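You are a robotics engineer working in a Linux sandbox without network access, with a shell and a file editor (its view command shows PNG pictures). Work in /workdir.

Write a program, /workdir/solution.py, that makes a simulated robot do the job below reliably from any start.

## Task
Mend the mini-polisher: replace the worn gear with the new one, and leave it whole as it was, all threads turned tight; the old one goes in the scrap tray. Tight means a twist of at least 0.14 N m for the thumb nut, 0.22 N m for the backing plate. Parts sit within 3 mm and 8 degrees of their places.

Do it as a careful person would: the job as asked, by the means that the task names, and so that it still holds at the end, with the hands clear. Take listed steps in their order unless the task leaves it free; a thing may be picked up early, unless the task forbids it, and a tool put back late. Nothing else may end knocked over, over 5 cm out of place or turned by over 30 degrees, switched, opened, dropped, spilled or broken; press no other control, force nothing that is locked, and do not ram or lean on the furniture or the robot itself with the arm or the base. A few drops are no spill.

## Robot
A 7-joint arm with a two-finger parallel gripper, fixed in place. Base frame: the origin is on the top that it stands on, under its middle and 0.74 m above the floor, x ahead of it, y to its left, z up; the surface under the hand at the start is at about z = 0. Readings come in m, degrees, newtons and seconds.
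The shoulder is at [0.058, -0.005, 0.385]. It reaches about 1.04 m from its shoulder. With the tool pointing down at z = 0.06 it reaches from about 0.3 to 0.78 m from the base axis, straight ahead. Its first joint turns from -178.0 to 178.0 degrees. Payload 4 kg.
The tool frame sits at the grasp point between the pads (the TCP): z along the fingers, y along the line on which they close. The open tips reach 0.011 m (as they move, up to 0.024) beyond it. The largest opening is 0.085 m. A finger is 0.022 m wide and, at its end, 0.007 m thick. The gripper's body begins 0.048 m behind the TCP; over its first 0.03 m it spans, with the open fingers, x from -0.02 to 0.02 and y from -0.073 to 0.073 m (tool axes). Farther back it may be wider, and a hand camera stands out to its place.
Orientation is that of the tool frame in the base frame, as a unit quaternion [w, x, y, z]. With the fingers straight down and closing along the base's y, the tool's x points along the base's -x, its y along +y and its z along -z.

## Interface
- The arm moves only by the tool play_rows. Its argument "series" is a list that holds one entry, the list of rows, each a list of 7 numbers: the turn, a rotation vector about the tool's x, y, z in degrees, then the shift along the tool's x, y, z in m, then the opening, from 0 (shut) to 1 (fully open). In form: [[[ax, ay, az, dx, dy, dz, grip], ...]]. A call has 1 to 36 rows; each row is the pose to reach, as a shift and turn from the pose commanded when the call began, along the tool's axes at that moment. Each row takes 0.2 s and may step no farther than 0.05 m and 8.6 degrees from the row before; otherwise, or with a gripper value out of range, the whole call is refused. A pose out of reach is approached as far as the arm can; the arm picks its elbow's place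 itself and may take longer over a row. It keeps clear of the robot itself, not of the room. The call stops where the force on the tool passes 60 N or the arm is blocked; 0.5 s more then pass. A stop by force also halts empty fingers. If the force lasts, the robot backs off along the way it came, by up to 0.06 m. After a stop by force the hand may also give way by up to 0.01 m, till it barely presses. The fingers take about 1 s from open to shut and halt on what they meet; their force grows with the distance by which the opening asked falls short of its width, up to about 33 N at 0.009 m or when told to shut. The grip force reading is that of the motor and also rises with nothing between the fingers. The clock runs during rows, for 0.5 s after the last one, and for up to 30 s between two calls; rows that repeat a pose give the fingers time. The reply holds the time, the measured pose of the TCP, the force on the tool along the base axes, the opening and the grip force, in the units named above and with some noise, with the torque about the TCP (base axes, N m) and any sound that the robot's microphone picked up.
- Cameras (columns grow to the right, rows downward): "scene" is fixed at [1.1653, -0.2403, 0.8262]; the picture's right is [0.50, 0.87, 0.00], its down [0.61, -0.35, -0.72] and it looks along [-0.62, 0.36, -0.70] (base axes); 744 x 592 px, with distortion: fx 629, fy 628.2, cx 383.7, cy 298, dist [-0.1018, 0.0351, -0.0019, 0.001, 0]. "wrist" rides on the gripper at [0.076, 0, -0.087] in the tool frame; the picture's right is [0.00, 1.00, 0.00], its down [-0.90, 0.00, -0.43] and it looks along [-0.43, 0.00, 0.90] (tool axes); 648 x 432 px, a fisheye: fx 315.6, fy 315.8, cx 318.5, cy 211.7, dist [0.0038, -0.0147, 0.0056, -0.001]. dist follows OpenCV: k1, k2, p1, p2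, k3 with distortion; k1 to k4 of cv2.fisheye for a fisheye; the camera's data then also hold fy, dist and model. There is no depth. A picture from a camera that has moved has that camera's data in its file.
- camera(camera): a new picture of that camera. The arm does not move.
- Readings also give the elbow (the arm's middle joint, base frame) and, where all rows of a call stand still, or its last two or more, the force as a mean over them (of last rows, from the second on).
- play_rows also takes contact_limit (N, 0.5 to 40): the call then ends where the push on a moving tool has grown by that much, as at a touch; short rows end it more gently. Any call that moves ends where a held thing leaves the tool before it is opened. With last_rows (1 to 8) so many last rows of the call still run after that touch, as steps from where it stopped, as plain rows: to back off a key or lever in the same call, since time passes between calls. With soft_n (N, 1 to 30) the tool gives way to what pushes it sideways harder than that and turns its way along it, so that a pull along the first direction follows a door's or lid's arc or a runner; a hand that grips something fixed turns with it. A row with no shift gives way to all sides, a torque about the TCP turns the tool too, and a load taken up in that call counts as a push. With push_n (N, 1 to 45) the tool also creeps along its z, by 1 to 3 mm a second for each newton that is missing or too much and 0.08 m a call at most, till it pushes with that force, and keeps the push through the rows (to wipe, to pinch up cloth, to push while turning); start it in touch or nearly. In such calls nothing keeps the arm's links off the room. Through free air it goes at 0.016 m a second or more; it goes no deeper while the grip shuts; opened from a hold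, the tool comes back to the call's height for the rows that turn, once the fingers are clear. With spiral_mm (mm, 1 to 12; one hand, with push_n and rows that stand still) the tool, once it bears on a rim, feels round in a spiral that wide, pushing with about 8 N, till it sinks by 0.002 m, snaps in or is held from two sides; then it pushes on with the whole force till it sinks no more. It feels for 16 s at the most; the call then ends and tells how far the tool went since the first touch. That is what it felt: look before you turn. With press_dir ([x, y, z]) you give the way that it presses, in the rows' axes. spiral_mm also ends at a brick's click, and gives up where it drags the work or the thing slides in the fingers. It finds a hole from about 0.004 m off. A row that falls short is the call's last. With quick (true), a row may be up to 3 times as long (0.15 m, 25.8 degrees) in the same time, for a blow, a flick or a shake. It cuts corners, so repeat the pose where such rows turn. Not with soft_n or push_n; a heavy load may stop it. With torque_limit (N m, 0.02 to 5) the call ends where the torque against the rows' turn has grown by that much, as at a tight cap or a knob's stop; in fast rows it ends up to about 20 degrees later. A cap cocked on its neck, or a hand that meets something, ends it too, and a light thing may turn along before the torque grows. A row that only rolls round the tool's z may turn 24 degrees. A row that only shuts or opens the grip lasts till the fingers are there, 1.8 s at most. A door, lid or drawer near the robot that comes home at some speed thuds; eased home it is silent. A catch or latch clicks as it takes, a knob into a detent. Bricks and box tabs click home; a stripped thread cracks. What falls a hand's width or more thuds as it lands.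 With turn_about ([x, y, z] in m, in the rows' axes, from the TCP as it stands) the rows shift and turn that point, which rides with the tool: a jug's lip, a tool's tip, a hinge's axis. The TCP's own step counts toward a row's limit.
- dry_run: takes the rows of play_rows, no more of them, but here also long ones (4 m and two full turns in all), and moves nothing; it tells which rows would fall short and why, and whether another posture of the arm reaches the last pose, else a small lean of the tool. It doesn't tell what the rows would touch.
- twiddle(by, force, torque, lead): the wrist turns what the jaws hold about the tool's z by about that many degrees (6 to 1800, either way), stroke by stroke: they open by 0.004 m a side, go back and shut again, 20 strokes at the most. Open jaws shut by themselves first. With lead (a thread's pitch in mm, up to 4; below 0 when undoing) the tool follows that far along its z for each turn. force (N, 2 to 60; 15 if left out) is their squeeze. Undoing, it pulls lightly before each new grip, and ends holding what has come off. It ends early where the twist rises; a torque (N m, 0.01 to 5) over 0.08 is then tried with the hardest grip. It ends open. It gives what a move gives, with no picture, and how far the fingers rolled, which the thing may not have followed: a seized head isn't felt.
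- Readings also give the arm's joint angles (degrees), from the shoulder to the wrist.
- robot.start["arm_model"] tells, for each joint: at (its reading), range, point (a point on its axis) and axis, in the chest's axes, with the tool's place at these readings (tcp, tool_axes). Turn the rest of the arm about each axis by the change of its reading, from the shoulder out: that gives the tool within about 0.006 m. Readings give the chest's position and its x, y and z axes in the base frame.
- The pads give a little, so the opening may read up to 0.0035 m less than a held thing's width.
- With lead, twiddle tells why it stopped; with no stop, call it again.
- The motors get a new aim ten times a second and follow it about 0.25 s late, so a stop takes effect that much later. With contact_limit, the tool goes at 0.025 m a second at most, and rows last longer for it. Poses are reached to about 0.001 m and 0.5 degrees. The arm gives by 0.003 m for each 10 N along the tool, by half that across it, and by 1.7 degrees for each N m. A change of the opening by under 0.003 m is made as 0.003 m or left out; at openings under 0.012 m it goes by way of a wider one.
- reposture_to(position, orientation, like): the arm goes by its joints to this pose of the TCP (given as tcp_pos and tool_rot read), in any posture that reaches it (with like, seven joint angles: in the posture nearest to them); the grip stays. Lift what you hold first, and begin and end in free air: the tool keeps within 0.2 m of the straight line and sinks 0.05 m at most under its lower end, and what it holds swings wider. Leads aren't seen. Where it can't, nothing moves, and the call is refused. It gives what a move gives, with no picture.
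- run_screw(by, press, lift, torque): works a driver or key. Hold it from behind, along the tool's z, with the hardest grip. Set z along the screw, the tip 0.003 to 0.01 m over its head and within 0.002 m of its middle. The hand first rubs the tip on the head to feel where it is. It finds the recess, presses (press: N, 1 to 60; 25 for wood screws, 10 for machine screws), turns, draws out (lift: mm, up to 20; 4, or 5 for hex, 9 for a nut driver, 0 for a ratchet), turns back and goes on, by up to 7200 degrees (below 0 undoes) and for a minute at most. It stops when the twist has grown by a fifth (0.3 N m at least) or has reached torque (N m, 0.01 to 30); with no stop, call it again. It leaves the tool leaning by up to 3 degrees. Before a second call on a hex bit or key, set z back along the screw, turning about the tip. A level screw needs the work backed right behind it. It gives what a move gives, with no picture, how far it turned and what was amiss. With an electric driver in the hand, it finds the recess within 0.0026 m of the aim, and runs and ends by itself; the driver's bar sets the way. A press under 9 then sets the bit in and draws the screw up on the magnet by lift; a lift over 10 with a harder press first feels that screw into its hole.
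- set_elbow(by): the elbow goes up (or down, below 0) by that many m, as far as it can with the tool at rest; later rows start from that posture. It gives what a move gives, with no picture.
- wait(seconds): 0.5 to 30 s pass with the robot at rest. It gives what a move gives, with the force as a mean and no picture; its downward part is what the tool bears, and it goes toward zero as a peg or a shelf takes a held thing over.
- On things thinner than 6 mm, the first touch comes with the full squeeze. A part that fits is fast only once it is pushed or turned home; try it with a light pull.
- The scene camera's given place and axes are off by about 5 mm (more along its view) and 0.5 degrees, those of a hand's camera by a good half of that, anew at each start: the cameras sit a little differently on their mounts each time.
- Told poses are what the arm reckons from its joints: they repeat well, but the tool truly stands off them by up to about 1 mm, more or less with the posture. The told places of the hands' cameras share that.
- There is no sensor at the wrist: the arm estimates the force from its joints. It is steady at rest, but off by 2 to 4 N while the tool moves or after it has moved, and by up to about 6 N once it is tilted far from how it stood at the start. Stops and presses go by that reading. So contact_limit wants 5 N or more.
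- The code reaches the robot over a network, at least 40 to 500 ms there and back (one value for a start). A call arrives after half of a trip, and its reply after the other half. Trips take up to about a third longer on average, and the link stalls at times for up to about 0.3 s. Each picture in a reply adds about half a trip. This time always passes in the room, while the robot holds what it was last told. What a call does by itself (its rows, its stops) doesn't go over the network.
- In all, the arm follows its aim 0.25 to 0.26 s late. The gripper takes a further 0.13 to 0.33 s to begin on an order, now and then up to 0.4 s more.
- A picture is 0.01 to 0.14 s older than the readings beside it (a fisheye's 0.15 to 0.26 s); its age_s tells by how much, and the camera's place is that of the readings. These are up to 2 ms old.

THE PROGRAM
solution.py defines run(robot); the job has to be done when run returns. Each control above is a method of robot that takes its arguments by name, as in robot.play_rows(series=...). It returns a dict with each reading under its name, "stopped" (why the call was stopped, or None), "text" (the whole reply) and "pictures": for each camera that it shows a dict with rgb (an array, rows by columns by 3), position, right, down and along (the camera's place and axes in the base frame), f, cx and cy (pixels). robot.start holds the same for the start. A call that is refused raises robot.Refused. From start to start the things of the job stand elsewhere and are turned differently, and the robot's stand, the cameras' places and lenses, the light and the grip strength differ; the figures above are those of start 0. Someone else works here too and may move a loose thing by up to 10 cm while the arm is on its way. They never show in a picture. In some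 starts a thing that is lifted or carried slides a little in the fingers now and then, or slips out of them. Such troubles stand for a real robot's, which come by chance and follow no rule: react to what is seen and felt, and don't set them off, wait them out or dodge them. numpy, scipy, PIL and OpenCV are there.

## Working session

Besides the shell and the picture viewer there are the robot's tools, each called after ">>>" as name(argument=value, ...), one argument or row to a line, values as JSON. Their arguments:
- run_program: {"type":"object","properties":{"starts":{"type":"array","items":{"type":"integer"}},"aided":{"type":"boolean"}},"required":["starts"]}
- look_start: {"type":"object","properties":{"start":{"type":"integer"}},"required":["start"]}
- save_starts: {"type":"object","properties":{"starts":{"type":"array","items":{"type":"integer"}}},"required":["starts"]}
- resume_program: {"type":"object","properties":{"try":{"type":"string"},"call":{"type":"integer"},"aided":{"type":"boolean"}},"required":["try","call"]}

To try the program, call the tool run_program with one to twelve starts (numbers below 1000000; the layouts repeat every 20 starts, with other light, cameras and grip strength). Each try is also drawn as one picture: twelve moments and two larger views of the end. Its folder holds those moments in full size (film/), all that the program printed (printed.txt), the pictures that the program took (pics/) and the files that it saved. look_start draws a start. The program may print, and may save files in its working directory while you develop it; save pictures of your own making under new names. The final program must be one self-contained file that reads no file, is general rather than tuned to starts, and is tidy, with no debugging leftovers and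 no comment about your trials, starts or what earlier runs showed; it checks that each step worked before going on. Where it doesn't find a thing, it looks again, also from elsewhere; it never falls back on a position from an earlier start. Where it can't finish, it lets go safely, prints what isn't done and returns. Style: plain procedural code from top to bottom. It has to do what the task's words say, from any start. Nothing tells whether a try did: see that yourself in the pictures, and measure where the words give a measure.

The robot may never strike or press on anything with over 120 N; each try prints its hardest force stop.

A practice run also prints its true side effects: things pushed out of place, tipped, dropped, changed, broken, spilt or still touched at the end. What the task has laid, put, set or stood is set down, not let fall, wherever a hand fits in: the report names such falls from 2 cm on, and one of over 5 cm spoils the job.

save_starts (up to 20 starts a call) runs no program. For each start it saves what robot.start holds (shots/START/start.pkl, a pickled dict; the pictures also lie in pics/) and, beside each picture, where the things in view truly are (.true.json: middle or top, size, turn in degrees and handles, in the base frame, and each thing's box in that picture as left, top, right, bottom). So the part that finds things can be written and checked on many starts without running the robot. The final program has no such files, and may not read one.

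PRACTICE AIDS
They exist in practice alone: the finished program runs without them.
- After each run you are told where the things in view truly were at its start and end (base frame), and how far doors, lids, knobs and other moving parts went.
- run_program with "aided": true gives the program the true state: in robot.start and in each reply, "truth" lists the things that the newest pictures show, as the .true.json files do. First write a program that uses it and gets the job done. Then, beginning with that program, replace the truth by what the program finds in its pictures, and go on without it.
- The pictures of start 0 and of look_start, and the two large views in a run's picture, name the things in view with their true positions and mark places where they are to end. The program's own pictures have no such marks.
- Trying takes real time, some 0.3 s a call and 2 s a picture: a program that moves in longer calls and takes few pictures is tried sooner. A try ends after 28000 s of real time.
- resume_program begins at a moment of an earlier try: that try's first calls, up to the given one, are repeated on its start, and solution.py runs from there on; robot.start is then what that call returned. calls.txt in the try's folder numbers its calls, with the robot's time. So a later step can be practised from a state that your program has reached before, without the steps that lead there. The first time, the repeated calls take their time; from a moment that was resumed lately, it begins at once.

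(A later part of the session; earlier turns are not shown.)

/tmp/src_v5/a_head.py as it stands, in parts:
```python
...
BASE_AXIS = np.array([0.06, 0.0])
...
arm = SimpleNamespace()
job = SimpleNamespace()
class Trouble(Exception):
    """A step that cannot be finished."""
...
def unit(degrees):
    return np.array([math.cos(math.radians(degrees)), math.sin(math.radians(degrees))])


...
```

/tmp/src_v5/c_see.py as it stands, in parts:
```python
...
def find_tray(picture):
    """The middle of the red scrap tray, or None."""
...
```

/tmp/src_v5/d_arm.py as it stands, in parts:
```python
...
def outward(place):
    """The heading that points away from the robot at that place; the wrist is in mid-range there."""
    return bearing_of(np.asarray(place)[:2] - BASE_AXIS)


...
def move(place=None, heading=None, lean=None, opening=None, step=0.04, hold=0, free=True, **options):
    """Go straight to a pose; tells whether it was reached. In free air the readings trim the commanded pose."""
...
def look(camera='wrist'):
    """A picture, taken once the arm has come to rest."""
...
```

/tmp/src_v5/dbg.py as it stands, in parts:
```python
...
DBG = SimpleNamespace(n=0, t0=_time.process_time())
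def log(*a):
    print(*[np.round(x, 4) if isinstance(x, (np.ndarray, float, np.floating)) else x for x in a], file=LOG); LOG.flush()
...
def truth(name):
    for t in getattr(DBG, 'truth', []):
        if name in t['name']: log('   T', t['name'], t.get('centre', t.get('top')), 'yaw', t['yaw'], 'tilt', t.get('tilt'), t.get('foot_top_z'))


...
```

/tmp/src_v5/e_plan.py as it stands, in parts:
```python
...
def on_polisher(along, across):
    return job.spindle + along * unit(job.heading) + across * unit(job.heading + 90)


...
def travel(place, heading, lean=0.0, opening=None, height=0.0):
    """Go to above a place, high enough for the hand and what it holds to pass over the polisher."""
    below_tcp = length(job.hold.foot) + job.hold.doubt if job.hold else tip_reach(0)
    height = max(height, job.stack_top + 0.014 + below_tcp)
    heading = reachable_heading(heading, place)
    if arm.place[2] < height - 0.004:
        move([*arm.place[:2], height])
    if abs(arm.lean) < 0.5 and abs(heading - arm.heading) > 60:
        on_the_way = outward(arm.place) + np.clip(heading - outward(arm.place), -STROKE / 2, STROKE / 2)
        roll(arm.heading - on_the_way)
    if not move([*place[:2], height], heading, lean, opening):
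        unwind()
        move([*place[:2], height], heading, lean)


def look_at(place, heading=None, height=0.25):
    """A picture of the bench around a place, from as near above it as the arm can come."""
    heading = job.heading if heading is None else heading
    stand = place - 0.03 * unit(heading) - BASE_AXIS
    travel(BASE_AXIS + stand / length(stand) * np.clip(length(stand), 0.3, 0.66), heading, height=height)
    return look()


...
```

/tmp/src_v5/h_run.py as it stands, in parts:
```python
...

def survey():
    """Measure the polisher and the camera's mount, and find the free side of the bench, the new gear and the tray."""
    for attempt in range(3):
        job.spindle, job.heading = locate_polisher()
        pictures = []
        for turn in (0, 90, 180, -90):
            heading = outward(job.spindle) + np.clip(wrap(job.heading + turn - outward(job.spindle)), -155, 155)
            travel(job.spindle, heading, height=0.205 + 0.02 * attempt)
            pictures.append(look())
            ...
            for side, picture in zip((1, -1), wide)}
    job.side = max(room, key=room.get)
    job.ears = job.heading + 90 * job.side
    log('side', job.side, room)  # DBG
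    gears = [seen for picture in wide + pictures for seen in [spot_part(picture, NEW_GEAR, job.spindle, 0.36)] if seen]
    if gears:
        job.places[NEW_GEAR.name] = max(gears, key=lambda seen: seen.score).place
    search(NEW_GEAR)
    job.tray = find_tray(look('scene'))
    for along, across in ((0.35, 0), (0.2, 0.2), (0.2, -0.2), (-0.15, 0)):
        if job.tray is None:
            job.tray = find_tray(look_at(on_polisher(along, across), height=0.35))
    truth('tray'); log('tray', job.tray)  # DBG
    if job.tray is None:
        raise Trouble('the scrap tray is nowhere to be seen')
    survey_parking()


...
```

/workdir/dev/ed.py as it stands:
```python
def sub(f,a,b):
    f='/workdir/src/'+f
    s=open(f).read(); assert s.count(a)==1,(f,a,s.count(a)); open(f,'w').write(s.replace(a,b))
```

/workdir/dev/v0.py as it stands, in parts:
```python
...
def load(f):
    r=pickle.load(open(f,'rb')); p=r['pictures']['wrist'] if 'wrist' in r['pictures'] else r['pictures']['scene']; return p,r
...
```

View /tmp/a.png

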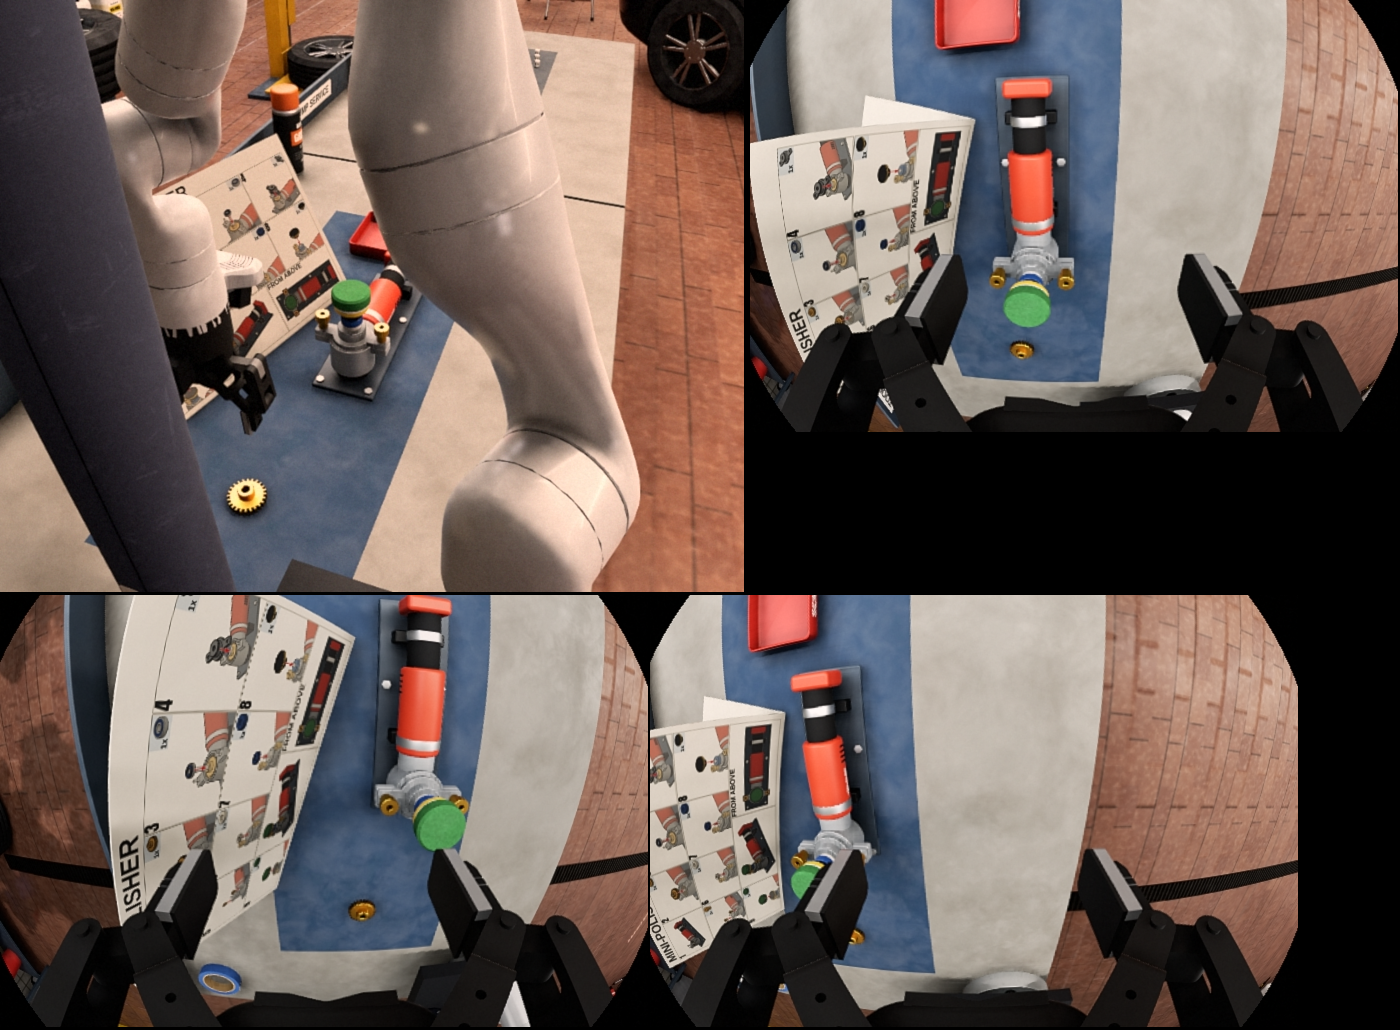

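```bash
cd /workdir; for s in 318 323; do echo == $s; python3 - <<E
import json,glob
for f in sorted(glob.glob('/workdir/runs/051_start$s/pics/*.json')):
    d=json.load(open(f)); print(f.split('/')[-1][:3],[round(x,2) for x in d['position']],end='; ')
print()
E
done; ls runs/051_start318/film; awk '{printf "%s:%s:%s ", $1,$2,substr($4,1,4)}' runs/051_start318/calls.txt | cut -c1500-3600
```

```text
== 318
000 [1.44, -0.44, 0.88]; 000 [0.2, 0.37, 0.5]; 005 [0.56, 0.23, 0.42]; 009 [0.57, 0.24, 0.29]; 013 [0.49, 0.32, 0.29]; 019 [0.42, 0.24, 0.29]; 024 [0.49, 0.16, 0.29]; 030 [0.59, 0.41, 0.4]; 034 [0.59, 0.07, 0.4]; 038 [0.43, 0.25, 0.29]; 040 [1.44, -0.44, 0.88]; 046 [0.58, -0.08, 0.37]; 068 [0.58, -0.08, 0.37]; 107 [0.58, -0.08, 0.37]; 126 [0.58, -0.08, 0.37]; 169 [0.58, -0.08, 0.37]; 223 [0.54, 0.19, 0.29]; 229 [0.5, 0.14, 0.39]; 233 [0.44, 0.33, 0.39]; 236 [0.62, 0.33, 0.39]; 239 [0.44, 0.33, 0.39]; 243 [0.62, 0.33, 0.39]; 246 [0.39, 0.16, 0.39]; 249 [0.43, 0.13, 0.29]; 252 [0.45, 0.02, 0.28]; 255 [0.51, 0.13, 0.28]; 258 [0.45, 0.24, 0.28]; 262 [0.4, 0.14, 0.28]; 266 [0.4, 0.13, 0.39]; 270 [0.58, -0.08, 0.37]; 289 [0.43, 0.13, 0.29]; 295 [0.38, 0.08, 0.39]; 299 [0.57, 0.19, 0.39]; 302 [0.48, 0.18, 0.29]; 305 [0.51, 0.07, 0.28]; 308 [0.56, 0.18, 0.28]; 311 [0.51, 0.29, 0.28]; 315 [0.44, 0.18, 0.28]; 319 [0.45, 0.18, 0.39]; 323 [0.58, -0.08, 0.37]; 351 [0.72, 0.02, 0.29]; 356 [0.68, -0.02, 0.39]; 360 [0.58, 0.01, 0.39]; 363 [0.67, 0.01, 0.29]; 366 [0.7, -0.1, 0.28]; 370 [0.75, 0.01, 0.28]; 373 [0.7, 0.12, 0.28]; 376 [0.63, 0.01, 0.28]; 380 [0.64, 0.01, 0.39]; 384 [0.58, -0.08, 0.37]; 403 [0.68, -0.0, 0.29]; 408 [0.63, -0.05, 0.39]; 412 [0.74, 0.04, 0.39]; 416 [0.54, 0.04, 0.39]; 419 [0.79, 0.12, 0.39]; 422 [0.43, 0.06, 0.39]; 425 [0.72, 0.31, 0.39]; 428 [0.39, 0.24, 0.39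]; 431 [0.54, 0.39, 0.39]; 434 [0.34, 0.39, 0.39]; 438 [0.54, 0.24, 0.31]; 441 [0.61, 0.24, 0.31]; 444 [0.54, 0.15, 0.31]; 447 [0.48, 0.24, 0.31]; 
== 323
000 [1.17, -0.24, 0.86]; 000 [0.38, 0.06, 0.51]; 005 [0.57, 0.19, 0.42]; 008 [0.57, 0.19, 0.29]; 013 [0.49, 0.27, 0.29]; 018 [0.42, 0.2, 0.29]; 023 [0.49, 0.12, 0.29]; 029 [0.59, 0.36, 0.4]; 032 [0.59, 0.02, 0.4]; 036 [0.43, -0.04, 0.29]; 038 [1.17, -0.24, 0.86]; 044 [0.57, -0.13, 0.37]; 065 [0.57, -0.13, 0.37]; 104 [0.57, -0.13, 0.37]; 123 [0.57, -0.13, 0.37]; 150 [0.57, -0.13, 0.37]; 206 [0.57, -0.13, 0.37]; 260 [0.57, -0.12, 0.37]; 277 [0.57, -0.13, 0.37]; 306 [0.57, -0.13, 0.37]; 315 [0.85, 0.26, 0.29]; 318 [0.84, 0.26, 0.29]; 326 [0.87, 0.27, 0.24]; 330 [0.43, -0.04, 0.29]; 336 [0.31, 0.03, 0.17]; 341 [0.31, 0.03, 0.13]; 347 [0.55, 0.19, 0.27]; 359 [0.68, -0.04, 0.29]; 365 [0.71, -0.04, 0.15]; 370 [0.71, -0.04, 0.11]; 375 [0.57, 0.19, 0.25]; 403 [0.58, -0.08, 0.29]; 408 [0.61, -0.08, 0.16]; 413 [0.61, -0.08, 0.12]; 420 [0.49, 0.11, 0.26]; 432 [0.38, 0.18, 0.29]; 439 [0.32, 0.25, 0.17]; 444 [0.32, 0.25, 0.13]; 450 [0.41, 0.24, 0.23]; 500 [0.47, -0.04, 0.29]; 506 [0.39, 0.03, 0.17]; 511 [0.39, 0.03, 0.13]; 516 [0.42, 0.16, 0.23]; 568 [0.7, 0.02, 0.29]; 573 [0.73, 0.03, 0.15]; 578 [0.73, 0.03, 0.11]; 585 [0.58, 0.15, 0.29]; 589 [0.47, 0.11, 0.39]; 595 [0.54, 0.01, 0.13]; 600 [0.54, 0.01, 0.09]; 607 [0.56, 0.1, 0.29]; 612 [0.52, 0.06, 0.39]; 616 [0.43, 0.24, 0.39]; 619 [0.61, 0.24, 0.39]; 622 [0.73, 0.29, 0.39]; 625 [0.56, 0.3, 0.39]; 628 [0.54, -0.01, 0.39]; 631 [0.72, 0.05, 0.39]; 634 [0.54, 0.05, 0.39]; 637 [0.45, 0.05, 0.39]; 640 [0.62, 0.05, 0.39]; 643 [0.39, 0.19, 0.39]; 646 [0.05, 0.29, 0.39]; 650 [0.41, 0.12, 0.39]; 653 [0.43, -0.03, 0.39]; 656 [0.52, 0.06, 0.39]; 659 [0.1, 0.3, 0.39]; 662 [0.22, 0.29, 0.39];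 665 [0.74, -0.01, 0.39]; 668 [0.54, 0.34, 0.39]; 671 [0.48, 0.4, 0.39]; 674 [0.66, 0.4, 0.39]; 677 [0.69, 0.36, 0.39]; 680 [0.66, 0.31, 0.39]; 683 [0.51, 0.05, 0.39]; 686 [0.42, 0.14, 0.39]; 689 [0.44, -0.02, 0.39]; 692 [0.62, 0.05, 0.39]; 696 [0.44, 0.05, 0.39]; 699 [-0.0, -0.27, 0.39]; 702 [0.18, -0.3, 0.39]; 709 [-0.02, 0.04, 0.43]; 718 [-0.13, 0.12, 0.49]; 727 [-0.14, 0.14, 0.5]; 736 [-0.14, 0.14, 0.5]; 745 [-0.15, 0.15, 0.5]; 754 [-0.15, 0.15, 0.5]; 764 [-0.15, 0.15, 0.5]; 773 [-0.15, 0.15, 0.5]; 782 [-0.15, 0.15, 0.5]; 791 [-0.15, 0.15, 0.5]; 800 [-0.15, 0.15, 0.5]; 
00_0s.png
01_35s.png
02_60s.png
03_97s.png
04_126s.png
05_176s.png
06_218s.png
07_306s.png
08_386s.png
09_532s.png
10_630s.png
11_718s.png
:222.6:play 113:224.0:play 114:225.0:play 115:226.0:play 116:227.5:play 117:228.5:play 118:230.1:play 119:231.5:play 120:232.9:play 121:234.9:play 122:236.9:play 123:238.9:play 124:241.0:play 125:243.1:play 126:244.1:play 127:245.1:play 128:247.1:play 129:248.5:play 130:251.7:play 131:253.1:play 132:254.6:play 133:256.6:play 134:259.7:play 135:262.1:play 136:263.4:wait 137:263.7:came 138:266.1:play 139:267.1:play 140:268.9:play 141:270.5:play 142:275.2:play 143:276.7:play 144:281.4:play 145:283.0:play 146:287.8:play 147:289.0:play 148:293.7:play 149:295.3:play 150:300.1:play 151:301.5:play 152:306.5:play 153:308.1:play 154:312.9:play 155:314.3:play 156:319.0:play 157:320.6:play 158:325.4:play 159:326.8:play 160:331.5:play 161:333.1:play 162:337.9:play 163:339.3:play 164:344.2:play 165:345.8:play 166:350.5:play 167:351.9:play 168:353.0:play 169:354.8:play 170:359.5:play 171:361.1:play 172:366.1:play 173:367.5:play 174:368.7:play 175:369.8:play 176:370.6:play 177:372.2:play 178:373.7:play 179:375.1:play 180:377.1:play 181:378.4:play 182:381.4:play 183:382.4:play 184:383.8:wait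 185:384.2:came 186:385.9:play 187:388.1:play 188:389.3:play 189:390.7:wait 190:390.9:came 191:393.2:play 192:395.2:play 193:396.5:wait 194:396.8:came 195:398.8:play 196:400.1:wait 197:400.4:came 198:403.5:play 199:404.8:wait 200:405.1:came 201:407.1:play 202:408.5:wait 203:408.8:came 204:411.6:play 205:412.8:wait 206:413.2:came 207:414.8:play 208:416.2:wait 209:416.5:came 210:418.2:play 211:419.6:wait 212:419.9:came 213:421.8:play 214:423.1:wait 215:423.4:came 216:425.1:play 217:426.4:wait 218:426.8:came 219:428.3:play 220:429.6:wait 221:430.0:came 222:433.5:play 223:434.5:play 224:435.8:wait 225:436.1:came 226:438.6:play 227:441.0:play 228:442.3:wait 229:442.6:came 230:444.4:play 231:444.9:dry_ 232:445.8:play 233:446.9:play 234:451.5:play 235:452.5:play 236:454.1:play 237:458.5:play 238:460.3:play 239:460.9:dry_ 240:462.4:play 241:464.4:play 242:465.8:play 243:467.8:play 244:469.9:repo 245:472.1:play 246:473.4:wait 247:473.8:came 248:475.5:play 249:477.6:play 250:478.8:play 251:480.1:wait 252:
```

View /workdir/runs/051_start323/film.png

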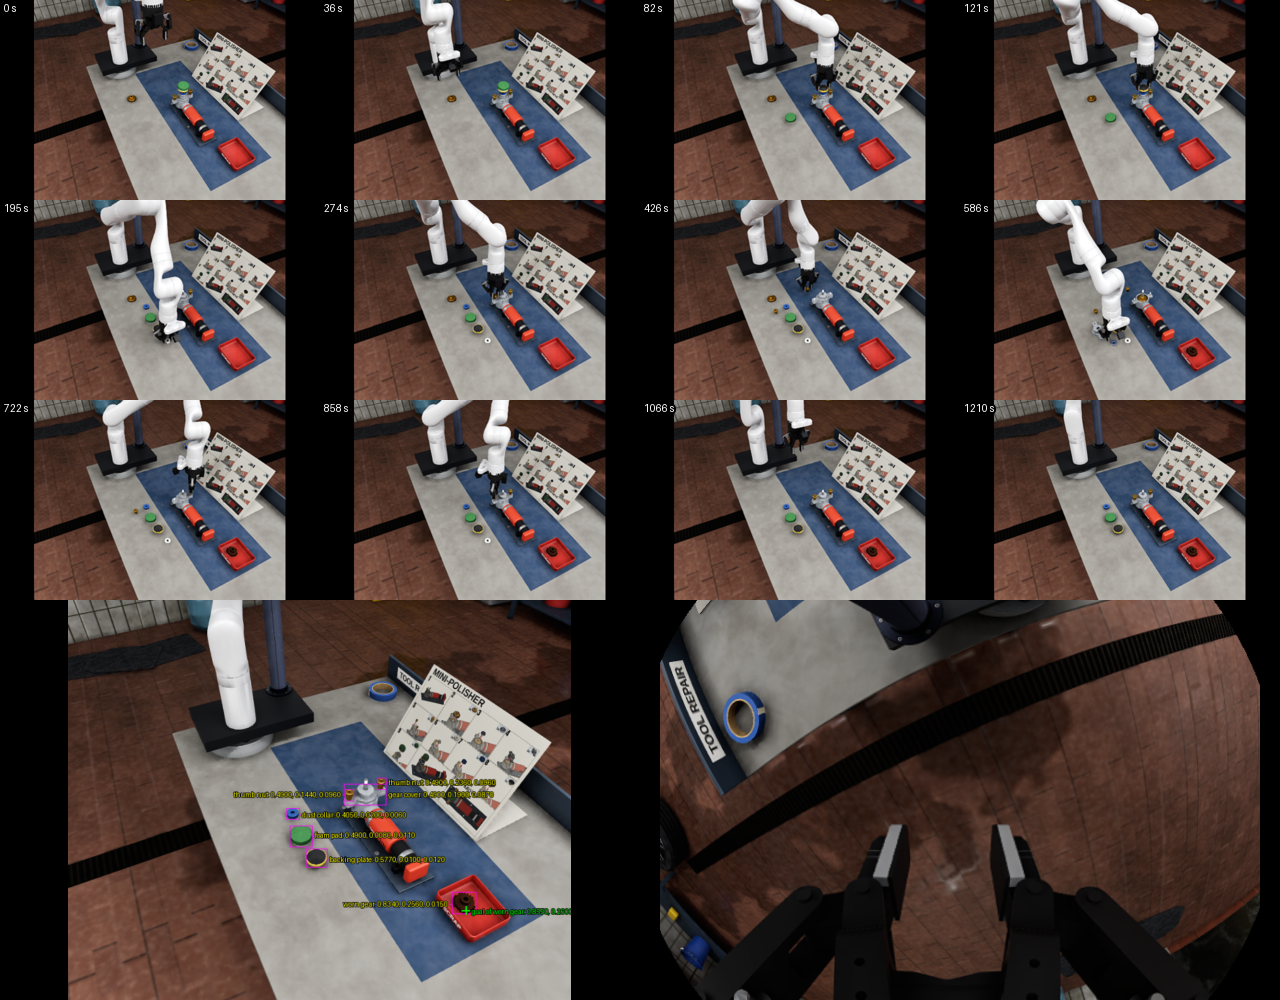

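```bash
cd /workdir; python3 - <<'E'
exec(open('/workdir/dev/ed.py').read())
sub('e_plan.py','''    if abs(arm.lean) < 0.5 and abs(heading - arm.heading) > 60:
''','''    start, swing = outward(arm.place), outward(place) - outward(arm.place)
    for share in (1 / 3, 2 / 3) if abs(swing) > 70 else ():  # a straight line would come too near the robot's base
        move([*(BASE_AXIS + 0.42 * unit(start + share * swing)), arm.place[2]], arm.heading + swing / 3)
    if abs(arm.lean) < 0.5 and abs(heading - arm.heading) > 60:
''')
sub('h_run.py','''    job.tray = find_tray(look('scene'))
    for along, across in ((0.35, 0), (0.2, 0.2), (0.2, -0.2), (-0.15, 0)):
        if job.tray is None:
            job.tray = find_tray(look_at(on_polisher(along, across), height=0.35))
    truth('tray'); log('tray', job.tray)  # DBG
    if job.tray is None:
        raise Trouble('the scrap tray is nowhere to be seen')
''','''    job.tray = locate_tray()
    truth('tray'); log('tray', job.tray)  # DBG
''')
sub('h_run.py','''def survey():''','''def locate_tray():
    """Find the scrap tray; the arm, which may hide it from the scene camera, moves about and looks for it too."""
    for along, across in ((0.35, 0), (0.2, 0.2), (-0.15, 0.1), (0.2, -0.1), (-0.15, -0.1)):
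        tray = find_tray(look('scene'))
        if tray is None:
            tray = find_tray(look_at(on_polisher(along, across * job.side), job.heading + 90 * job.side, 0.35))
        if tray is not None:
            return tray
    raise Trouble('the scrap tray is nowhere to be seen')


def survey():''')
E
python3 dev/build.py; grep -n "def scrap" -A22 src/f_hand.py | head -5
```

```text
1624 lines
239:def scrap():
240-    """Lay the held part in the scrap tray, leaning the hand as far as it takes to reach there."""
241-    part, doubt = job.hold.part, job.hold.doubt
242-    for attempt in range(6):
243-        heading = outward(job.tray)
```

>>> run_program(
  starts=[315,318,323,313,321,316],
  aided=true,
)

```text
start 315: the program ran to its end; ended at 1218 s after 661 calls; force stops 0; side effects: none; picture: runs/052_start315/film.png
truly, at the start (base frame, m): new gear middle [0.228, 0.338, 0.011], turned -126.0 degrees; gear cover middle [0.49, 0.29, 0.087], turned 0.0 degrees; grease seal middle [0.49, 0.29, 0.103], turned 0.0 degrees; dust collar middle [0.49, 0.29, 0.113], turned 0.0 degrees; foam pad middle [0.49, 0.29, 0.154], turned 0.0 degrees; thumb nut middle [0.49, 0.244, 0.096], turned 0.0 degrees; thumb nut middle [0.49, 0.336, 0.096], turned 0.0 degrees; backing plate middle [0.49, 0.29, 0.13], turned 0.0 degrees; scrap tray top [0.855, 0.36, 0.004], turned 0.0 degrees
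truly, at the end (base frame, m): gear cover middle [0.49, 0.29, 0.087], turned 0.0 degrees; grease seal middle [0.49, 0.29, 0.103], turned 90.0 degrees; dust collar middle [0.49, 0.29, 0.113], turned -60.0 degrees; foam pad middle [0.49, 0.29, 0.153], turned -14.0 degrees; thumb nut middle [0.49, 0.244, 0.096], turned -122.0 degrees; thumb nut middle [0.49, 0.336, 0.096], turned -117.0 degrees; backing plate middle [0.49, 0.29, 0.13], turned 127.0 degrees; worn gear middle [0.834, 0.357, 0.015], turned 25.0 degrees; scrap tray top [0.855, 0.36, 0.004], turned 0.0 degrees; leaflet middle [0.514, 0.524, 0.133], turned -17.0 degrees
The new gear is in, the polisher is whole and tight, and the worn gear is in the scrap tray.

start 318: the program ran to its end; ended at 1471 s after 714 calls; force stops 0; side effects: none; picture: runs/052_start318/film.png
truly, at the start (base frame, m): new gear middle [0.385, 0.25, 0.011], turned 40.0 degrees; gear cover middle [0.49, 0.24, 0.087], turned 0.0 degrees; grease seal middle [0.49, 0.24, 0.103], turned 0.0 degrees; dust collar middle [0.49, 0.24, 0.113], turned 0.0 degrees; foam pad middle [0.49, 0.24, 0.154], turned 0.0 degrees; thumb nut middle [0.49, 0.194, 0.096], turned 0.0 degrees; thumb nut middle [0.49, 0.286, 0.096], turned 0.0 degrees; backing plate middle [0.49, 0.24, 0.13], turned 0.0 degrees; scrap tray top [0.855, 0.31, 0.004], turned 0.0 degrees; leaflet middle [0.376, 0.533, 0.133], turned 3.0 degrees
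truly, at the end (base frame, m): gear cover middle [0.491, 0.24, 0.087], turned 0.0 degrees; grease seal middle [0.491, 0.24, 0.103], turned 30.0 degrees; dust collar middle [0.491, 0.24, 0.113], turned -45.0 degrees; foam pad middle [0.49, 0.239, 0.153], turned -17.0 degrees; thumb nut middle [0.49, 0.194, 0.096], turned -116.0 degrees; thumb nut middle [0.49, 0.286, 0.096], turned -151.0 degrees; backing plate middle [0.49, 0.24, 0.13], turned 131.0 degrees; worn gear middle [0.836, 0.304, 0.015], turned 21.0 degrees; scrap tray top [0.855, 0.31, 0.004], turned 0.0 degrees; leaflet middle [0.376, 0.533, 0.133], turned 3.0 degrees
The new gear is in, the polisher is whole and tight, and the worn gear is in the scrap tray.

start 323: the program ran to its end; ended at 1271 s after 709 calls; force stops 0; side effects: none; picture: runs/052_start323/film.png
truly, at the start (base frame, m): new gear middle [0.309, -0.028, 0.011], turned -80.0 degrees; gear cover middle [0.49, 0.19, 0.087], turned 0.0 degrees; grease seal middle [0.49, 0.19, 0.103], turned 0.0 degrees; dust collar middle [0.49, 0.19, 0.113], turned 0.0 degrees; foam pad middle [0.49, 0.19, 0.154], turned 0.0 degrees; thumb nut middle [0.49, 0.144, 0.096], turned 0.0 degrees; thumb nut middle [0.49, 0.236, 0.096], turned 0.0 degrees; backing plate middle [0.49, 0.19, 0.13], turned 0.0 degrees; scrap tray top [0.855, 0.26, 0.004], turned 0.0 degrees
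truly, at the end (base frame, m): gear cover middle [0.49, 0.19, 0.087], turned 0.0 degrees; grease seal middle [0.49, 0.19, 0.103], turned 0.0 degrees; dust collar middle [0.49, 0.19, 0.113], turned -90.0 degrees; foam pad middle [0.49, 0.19, 0.153], turned -13.0 degrees; thumb nut middle [0.49, 0.144, 0.096], turned -104.0 degrees; thumb nut middle [0.49, 0.236, 0.096], turned -81.0 degrees; backing plate middle [0.49, 0.19, 0.13], turned 134.0 degrees; worn gear middle [0.834, 0.256, 0.015], turned 18.0 degrees; scrap tray top [0.855, 0.26, 0.004], turned 0.0 degrees; leaflet middle [0.487, 0.485, 0.133], turned 3.0 degrees
The new gear is in, the polisher is whole and tight, and the worn gear is in the scrap tray.

start 313: the program ran to its end; ended at 1260 s after 690 calls; force stops 0; side effects: none; picture: runs/052_start313/film.png
truly, at the start (base frame, m): new gear middle [0.271, 0.323, 0.011], turned -87.0 degrees; gear cover middle [0.39, 0.29, 0.087], turned 0.0 degrees; grease seal middle [0.39, 0.29, 0.103], turned 0.0 degrees; dust collar middle [0.39, 0.29, 0.113], turned 0.0 degrees; foam pad middle [0.39, 0.29, 0.154], turned 0.0 degrees; thumb nut middle [0.39, 0.244, 0.096], turned 0.0 degrees; thumb nut middle [0.39, 0.336, 0.096], turned 0.0 degrees; backing plate middle [0.39, 0.29, 0.13], turned 0.0 degrees; scrap tray top [0.755, 0.36, 0.004], turned 0.0 degrees
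truly, at the end (base frame, m): gear cover middle [0.39, 0.29, 0.087], turned 0.0 degrees; grease seal middle [0.39, 0.29, 0.103], turned -14.0 degrees; dust collar middle [0.39, 0.29, 0.113], turned 0.0 degrees; foam pad middle [0.39, 0.29, 0.153], turned 0.0 degrees; thumb nut middle [0.39, 0.244, 0.096], turned -117.0 degrees; thumb nut middle [0.39, 0.336, 0.096], turned -124.0 degrees; backing plate middle [0.39, 0.29, 0.13], turned 149.0 degrees; worn gear middle [0.739, 0.355, 0.015], turned 28.0 degrees; scrap tray top [0.755, 0.36, 0.004], turned 0.0 degrees; leaflet middle [0.274, 0.548, 0.133], turned -10.0 degrees
The new gear is in, the polisher is whole and tight, and the worn gear is in the scrap tray.

start 321: the program ran to its end; ended at 1064 s after 729 calls; force stops 0; side effects: none; picture: runs/052_start321/film.png
truly, at the start (base frame, m): new gear middle [0.584, 0.441, 0.011], turned -116.0 degrees; gear cover middle [0.39, 0.24, 0.087], turned 0.0 degrees; grease seal middle [0.39, 0.24, 0.103], turned 0.0 degrees; dust collar middle [0.39, 0.24, 0.113], turned 0.0 degrees; foam pad middle [0.39, 0.24, 0.154], turned 0.0 degrees; thumb nut middle [0.39, 0.194, 0.096], turned 0.0 degrees; thumb nut middle [0.39, 0.286, 0.096], turned 0.0 degrees; backing plate middle [0.39, 0.24, 0.13], turned 0.0 degrees; scrap tray top [0.755, 0.31, 0.004], turned 0.0 degrees
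truly, at the end (base frame, m): new gear middle [0.73, 0.058, 0.011], turned 70.0 degrees; ball bearing middle [0.58, 0.014, 0.005], turned 90.0 degrees; gear cover middle [0.474, -0.066, 0.012], turned 110.0 degrees; grease seal middle [0.422, -0.012, 0.004], turned 0.0 degrees; dust collar middle [0.546, 0.072, 0.006], turned 0.0 degrees; foam pad middle [0.389, 0.061, 0.011], turned 0.0 degrees; thumb nut middle [0.521, 0.01, 0.013], turned -152.0 degrees; thumb nut middle [0.606, 0.076, 0.013], turned -169.0 degrees; backing plate middle [0.474, 0.062, 0.012], turned 91.0 degrees; worn gear middle [0.74, 0.305, 0.015], turned 27.0 degrees; scrap tray top [0.755, 0.31, 0.004], turned 0.0 degrees; scrap tray middle [0.755, 0.31, 0.015], turned 0.0 degrees
Stopped: the new gear cannot be picked up. Not done: fit the new gear; fit the ball bearing; fit the gear cover; fit the left thumb nut; fit the right thumb nut; fit the grease seal; fit the dust collar; fit the backing plate; fit the foam pad

start 316: the program ran to its end; ended at 1213 s after 671 calls; force stops 0; side effects: none; picture: runs/052_start316/film.png
truly, at the start (base frame, m): new gear middle [0.197, 0.201, 0.011], turned -85.0 degrees; gear cover middle [0.44, 0.09, 0.087], turned 0.0 degrees; grease seal middle [0.44, 0.09, 0.103], turned 0.0 degrees; dust collar middle [0.44, 0.09, 0.113], turned 0.0 degrees; foam pad middle [0.44, 0.09, 0.154], turned 0.0 degrees; thumb nut middle [0.44, 0.044, 0.096], turned 0.0 degrees; thumb nut middle [0.44, 0.136, 0.096], turned 0.0 degrees; backing plate middle [0.44, 0.09, 0.13], turned 0.0 degrees; scrap tray top [0.805, 0.16, 0.004], turned 0.0 degrees
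truly, at the end (base frame, m): gear cover middle [0.441, 0.09, 0.087], turned 0.0 degrees; dust collar middle [0.44, 0.09, 0.113], turned 0.0 degrees; foam pad middle [0.44, 0.09, 0.153], turned 0.0 degrees; thumb nut middle [0.44, 0.044, 0.096], turned 133.0 degrees; thumb nut middle [0.44, 0.136, 0.096], turned -95.0 degrees; backing plate middle [0.44, 0.09, 0.13], turned 123.0 degrees; worn gear middle [0.79, 0.157, 0.015], turned 12.0 degrees; scrap tray top [0.805, 0.16, 0.004], turned 0.0 degrees; leaflet middle [0.46, 0.339, 0.133], turned 7.0 degrees
The new gear is in, the polisher is whole and tight, and the worn gear is in the scrap tray.
```

```bash
cd /workdir; sed -n '/fit the new gear/,$p' runs/052_start321/log.txt | grep -v "PIC\|<look_at\|^fallen\|T worn" | cut -c1-215 | head -95
```

```text
===== fit the new gear
   T new gear [0.584, 0.441, 0.011] yaw -116.0 tilt 0 [0.0, 0.022]
spot new gear [([0.5839, 0.4406], 0.82, 0.91)]
rivals []
dry [ 0.5839  0.4406  0.0371 -0.1012  0.    ] every row is in reach
plan new gear -0.1012 0 3.0
#287 move<travel<grip_upright t 539.8 p [0.5848, 0.4403, 0.1696] a -0.2 F [0.3, -0.9, 0.1] Tz -0.06 w 0.0358 gf 0.1 J [43, 11, -36] 
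#288 move<grip_upright<pick_up t 540.9 p [0.584, 0.441, 0.077] a -0.1 F [0.8, 0.8, -0.8] Tz -0.02 w 0.0358 gf 0.0 J [43, 10, -36] 
   T new gear [0.584, 0.441, 0.011] yaw -116.0 tilt 0 [0.0, 0.022]
spot new gear [([0.5845, 0.4406], 0.69, 0.84)]
rivals []
#291 move<grip_upright<pick_up t 543.0 p [0.5843, 0.4402, 0.0524] a -0.1 F [0.9, -0.7, 0.1] Tz -0.1 w 0.0358 gf 0.1 J [43, 10, -35] 
#292 move<descend<grip_upright t 544.4 p [0.5843, 0.4406, 0.0369] a -0.1 F [-0.6, -1.7, 1.0] Tz 0.11 w 0.0358 gf 0.2 J [43, 10, -35] 
#293 jaws<grip<grip_upright t 545.8 p [0.5844, 0.4407, 0.0372] a -0.1 F [-0.5, -1.84, 1.05] Tz 0.1 w 0.0221 gf 41.3 J [43, 10, -35] 
   T new gear [0.584, 0.441, 0.011] yaw -116.0 tilt 0 [0.0, 0.022]
in hand new gear hold [ 0.091  0.    37.2  ] [([-0.28, -0.42], 0.64, 0.62)]
#296 move<travel<bring_over t 548.3 p [0.5845, 0.4404, 0.1829] a -0.1 F [0.1, 0.7, -1.1] Tz -0.09 w 0.0211 gf 1.2 J [43, 11, -36] 
#297 move<travel<bring_over t 548.9 p [0.5788, 0.4355, 0.182] a -0.1 F [1.1, -0.7, 2.4] Tz -0.14 w 0.0 gf 31.9 J [44, 12, -35] stopped in row 1: the held thing left the tool; the commanded pose is now the measured o
    | heard: thud
SLIPPED new gear
#298 jaws<install t 550.3 p [0.5791, 0.4352, 0.1822] a -0.1 F [1.78, -0.5, 2.2] Tz -0.13 w 0.032 gf 0.0 J [44, 12, -35] 
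   T new gear [0.587, 0.449, 0.011] yaw 98.0 tilt 180 [0.0, 0.022]
spot new gear [([0.5879, 0.4478], 0.49, 0.48)]
rivals []
again [0.5879 0.4478] [0, 3]
dry [  0.5879   0.4478   0.0371 -30.1012   0.    ] every row is in reach
plan new gear -30.1012 0 3.0987
#308 move<travel<grip_upright t 558.5 p [0.5884, 0.4478, 0.1695] a -30.3 F [0.9, -1.2, -0.2] Tz -0.21 w 0.0358 gf 0.0 J [45, 17, -65] 
#309 move<grip_upright<pick_up t 559.8 p [0.5876, 0.4482, 0.0761] a -30.1 F [-1.0, -0.6, 0.8] Tz -0.05 w 0.0358 gf 0.0 J [45, 16, -64] 
   T new gear [0.587, 0.449, 0.011] yaw 98.0 tilt 180 [0.0, 0.022]
spot new gear [([0.5884, 0.4476], 0.45, 0.45)]
rivals []
#312 move<grip_upright<pick_up t 561.8 p [0.5883, 0.4481, 0.0524] a -30.1 F [-1.1, -1.4, -0.1] Tz -0.1 w 0.0358 gf 0.1 J [45, 16, -64] 
#313 move<descend<grip_upright t 563.3 p [0.5885, 0.4484, 0.0444] a -30.1 F [-0.6, -1.7, 1.0] Tz -0.08 w 0.0358 gf 0.7 J [45, 16, -64] stopped in row 4: the force on the tool changed by as much as was asked; the com
#314 move<descend<grip_upright t 564.5 p [0.5887, 0.4485, 0.0443] a -30.1 F [-1.25, -2.17, 3.13] Tz -0.08 w 0.0358 gf 0.6 J [45, 16, -64] 
#315 move<descend<grip_upright t 565.2 p [0.5886, 0.4485, 0.0443] a -30.1 F [-0.5, -1.4, 1.1] Tz -0.07 w 0.0358 gf 0.1 J [45, 16, -64] 
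   T new gear [0.588, 0.449, 0.011] yaw 98.0 tilt 180 [0.0, 0.022]
spot new gear [([0.5882, 0.4486], 0.5, 0.48)]
rivals []
dry [ 5.88200e-01  4.48600e-01  3.71000e-02 -6.01012e+01  0.00000e+00] every row is in reach
plan new gear -60.1012 0 2.9667
#321 roll<travel<grip_upright t 571.0 p [0.5509, 0.4414, 0.1998] a -60.0 F [0.0, 1.3, 1.6] Tz -0.09 w 0.0358 gf 0.1 J [59, 52, -81] 
#322 move<travel<grip_upright t 572.0 p [0.5877, 0.4486, 0.1688] a -60.0 F [0.0, 1.0, -0.2] Tz -0.17 w 0.0358 gf 0.1 J [53, 50, -85] 
#323 move<grip_upright<pick_up t 573.1 p [0.5886, 0.4487, 0.0774] a -60.0 F [0.3, -0.3, -2.0] Tz -0.11 w 0.0358 gf 0.0 J [53, 47, -83] 
   T new gear [0.588, 0.449, 0.011] yaw 98.0 tilt 180 [0.0, 0.022]
spot new gear [([0.5886, 0.4482], 0.49, 0.41)]
rivals []
   T new gear [0.588, 0.449, 0.011] yaw 98.0 tilt 180 [0.0, 0.022]
POSE new gear [0.5882 0.4478 0.0185] tilt 167 dir 153 lift 0.0055 score 0.4494
#348 jaws<stand_up<pick_up t 602.7 p [0.58, -0.0007, 0.279] a -90.0 F [0.23, -0.22, -0.49] Tz 0.01 w 0.0659 gf 0.0 J [29, 52, -63] 
dry [ 5.835000e-01  4.502000e-01  3.630000e-02  1.534669e+02 -3.000000e+01] would fall short: row 11, 12, 13, 14, 15, 16, 17, 18, 19, 20, 21, 22, 23, 24 (row 11: joint 7 at its end (1 is at the shoulder); s
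dry [ 5.815000e-01  4.512000e-01  3.470000e-02  1.534669e+02 -4.200000e+01] would fall short: row 11, 12, 13, 14, 15, 16, 17, 18, 19, 20, 21, 22, 23, 24 (row 11: joint 7 at its end (1 is at the shoulder); s
dry [ 5.828000e-01  4.531000e-01  3.470000e-02  1.384669e+02 -4.200000e+01] would fall short: row 12, 13, 14, 15, 16, 17, 18, 19, 20, 21, 22, 23, 24 (row 12: joint 7 at its end (1 is at the shoulder); short
dry [ 5.845000e-01  4.516000e-01  3.630000e-02  1.384669e+02 -3.000000e+01] would fall short: row 12, 13, 14, 15, 16, 17, 18, 19, 20, 21, 22, 23, 24 (row 12: joint 7 at its end (1 is at the shoulder); short
dry [ 5.830000e-01  4.485000e-01  3.630000e-02  1.684669e+02 -3.000000e+01] would fall short: row 11, 12, 13, 14, 15, 16, 17, 18, 19, 20, 21, 22, 23, 24 (row 11: joint 7 at its end (1 is at the shoulder); s
dry [ 5.808000e-01  4.490000e-01  3.470000e-02  1.684669e+02 -4.200000e+01] would fall short: row 11, 12, 13, 14, 15, 16, 17, 18, 19, 20, 21, 22, 23, 24 (row 11: joint 7 at its end (1 is at the shoulder); s
dry [ 5.79800e-01  4.52000e-01  3.24000e-02 -2.65331e+01  5.50000e+01] every row is in reach
RIGHT pose [0.58, 0.452, 0.032, -26.533, 55.0] cost [np.float64(35.0)]
#356 move<<genexpr><swing_down t 605.0 p [0.58, -0.0008, 0.2405] a -90.0 F [1.2, -0.1, -0.7] Tz -0.11 w 0.0659 gf 0.1 J [28, 51, -60] 
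#357 move<<genexpr><swing_down t 605.8 p [0.58, -0.0008, 0.2404] a -90.0 F [1.2, -0.2, -0.7] Tz -0.1 w 0.0659 gf 0.0 J [28, 51, -60] 
#358 move<<genexpr><swing_down t 609.5 p [0.58, 0.4516, 0.2402] a -26.8 F [0.8, -1.6, -1.0] Tz 0.0 w 0.0659 gf 0.0 J [68, 47, -66] 
#359 move<<genexpr><swing_down t 611.0 p [0.5799, 0.4517, 0.2405] a -26.4 F [1.3, 0.1, -2.1] Tz -0.23 w 0.0659 gf 0.0 J [86, 65, -82] 
#360 move<<genexpr><swing_down t 612.4 p [0.5805, 0.4514, 0.1022] a -26.5 F [1.4, -1.4, -2.4] Tz 0.03 w 0.0659 gf 0.1 J [85, 62, -91] 
#361 move<descend<swing_down t 616.7 p [0.5802, 0.4513, 0.0317] a -26.6 F [0.3, -0.9, -1.4] Tz 0.05 w 0.0659 gf 0.0 J [84, 61, -96] 
    | the wrist leant on something, up to 18 N
#362 jaws<grip<stand_up t 618.5 p [0.5804, 0.4515, 0.0324] a -26.5 F [0.54, -0.97, -1.93] Tz -0.03 w 0.0496 gf 41.3 J [84, 61, -96] 
dry [ 6.864000e-01 -2.000000e-04  3.210000e-02 -1.187919e+02 -4.800000e+01] every row is in reach
RIGHT pose [0.686, -0.0, 0.032, -118.792, -48.0] cost [np.float64(17.8)]
#364 move<<genexpr><swing_down t 621.4 p [0.5792, 0.4529, 0.2399] a -26.5 F [3.0, -3.3, -3.6] Tz -0.02 w 0.0496 gf 40.8 J [86, 64, -83] 
#365 move<<genexpr><swing_down t 622.9 p [0.5796, 0.4526, 0.2398] a -26.7 F [0.0, -2.2, -3.8] Tz 0.04 w 0.0496 gf 40.7 J [68, 47, -65] 
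#366 move<<genexpr><swing_down t 627.2 p [0.6872, 0.0004, 0.2402] a -118.6 F [-0.9, -1.1, -2.5] Tz -0.15 w 0.0496 gf 40.5 J [9, 42, -74] 
#367 move<<genexpr><swing_down t 628.6 p [0.6866, -0.0003, 0.2392] a -118.7 F [-3.8, -1.4, -2.7] Tz -0.32 w 0.0496 gf 40.9 J [-5, 29, -52] 
#368 move<<genexpr><swing_down t 630.0 p [0.6869, -0.0004, 0.1022] a -118.9 F [-2.3, -2.3, -2.7] Tz -0.3 w 0.0496 gf 41.0 J [-7, 26, -39] 
#369 move<descend<swing_down t 634.1 p [0.687, 0.0005, 0.0315] a -118.8 F [-3.4, -0.8, -2.2] Tz -0.21 w 0.0496 gf 40.7 J [-9, 23, -35] 
RIGHT released at tilt 64.354 [0.6939 0.0134]
#370 jaws<stand_up<pick_up t 635.3 p [0.687, 0.0005, 0.0314] a -118.8 F [-2.93, -0.24, -1.41] Tz -0.25 w 0.0659 gf 0.1 J [-9, 23, -35] 
#371 move<unwind<stand_up t 637.2 p [0.6866, -0.0001, 0.2397] a -118.8 F [-2.8, -1.5, -2.6] Tz -0.35 w 0.0659 gf 0.0 J [-5, 30, -52] 
#372 move<unwind<stand_up t 639.5 p [0.4803, -0.0008, 0.4496] a -118.9 F [1.9, -0.8, -2.8] Tz -0.17 w 0.0659 gf 0.1 J [39, 57, -102] 
#373 stand_up<pick_up<install t 645.4 p [0.4798, 0.0004, 0.4495] a 0.0 F [1.1, -0.4, -1.4] Tz -0.13 w 0.0659 gf 0.1 J [2, 2, 1] 
[1.6, 14.6, 2.4, 81.3, -0.7, 84.0, 0.8]
   T new gear [0.714, 0.054, 0.011] yaw 9.0 tilt 180 [0.0, 0.022]
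spot new gear [([0.713, 0.0534], 0.49, 0.45)]
rivals []
again [0.713  0.0534] [0]
dry [ 7.13000e-01  5.34000e-02  3.71000e-02 -9.01012e+01  0.00000e+00] every row is in reach
plan new gear -90.1012 0 2.95
#382 roll<travel<grip_upright t 655.7 p [0.5937, 0.0544, 0.2996] a -90.6 F [1.1, -2.3, -0.5] Tz -0.11 w 0.0659 gf 0.1 J [40, 72, -61] 
#383 move<travel<grip_upright t 657.2 p [0.7133, 0.0518, 0.1684] a -90.1 F [-0.1, 0.2, -0.6] Tz -0.1 w 0.0358 gf 0.0 J [25, 62, -70] 
#384 move<grip_upright<pick_up t 659.1 p [0.713, 0.0537, 0.0774] a -90.2 F [0.6, 0.2, 1.2] Tz -0.06 w 0.0358 gf 0.0 J [25, 60, -67] 
   T new gear [0.714, 0.054, 0.011] yaw 9.0 tilt 180 [0.0, 0.022]
spot new gear [([0.7135, 0.0535], 0.51, 0.42)]
rivals []
#387 move<grip_upright<pick_up t 661.1 p [0.7134, 0.0535, 0.0529] a -90.2 F [0.7, -0.3, 0.0] Tz -0.1 w 0.0358 gf 0.1 J [25, 59, -67] 
#388 move<descend<grip_upright t 662.7 p [0.7138, 0.0528, 0.0448] a -90.2 F [-0.1, -0.1, 1.5] Tz 0.03 w 0.0358 gf 0.0 J [25, 58, -68] stopped in row 4: the force on the tool changed by as much as was asked; the comm
#389 move<descend<grip_upright t 663.8 p [0.7137, 0.0528, 0.0448] a -90.2 F [0.8, -0.52, 3.31] Tz 0.04 w 0.0358 gf 0.1 J [25, 58, -67] 
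```

```bash
cd /workdir; for r in runs/052_*; do echo "== $r"; grep -B1 -E "^SLIPPED|^NOT ON" $r/log.txt | grep -v "^--" | cut -c1-130; done
```

```text
== runs/052_start313
#368 move<travel<bring_over t 662.2 p [0.4881, -0.0114, 0.1801] a 14.7 F [0.9, -0.2, -1.1] Tz -0.15 w 0.0304 gf 1.0 J [23, 36, 45]
SLIPPED gear cover
== runs/052_start315
== runs/052_start316
== runs/052_start318
    | heard: thud
SLIPPED right thumb nut
== runs/052_start321
    | heard: thud
SLIPPED new gear
== runs/052_start323
    | heard: thud
SLIPPED gear cover
ears -86.6401 -89.8379
NOT ON gear cover
```

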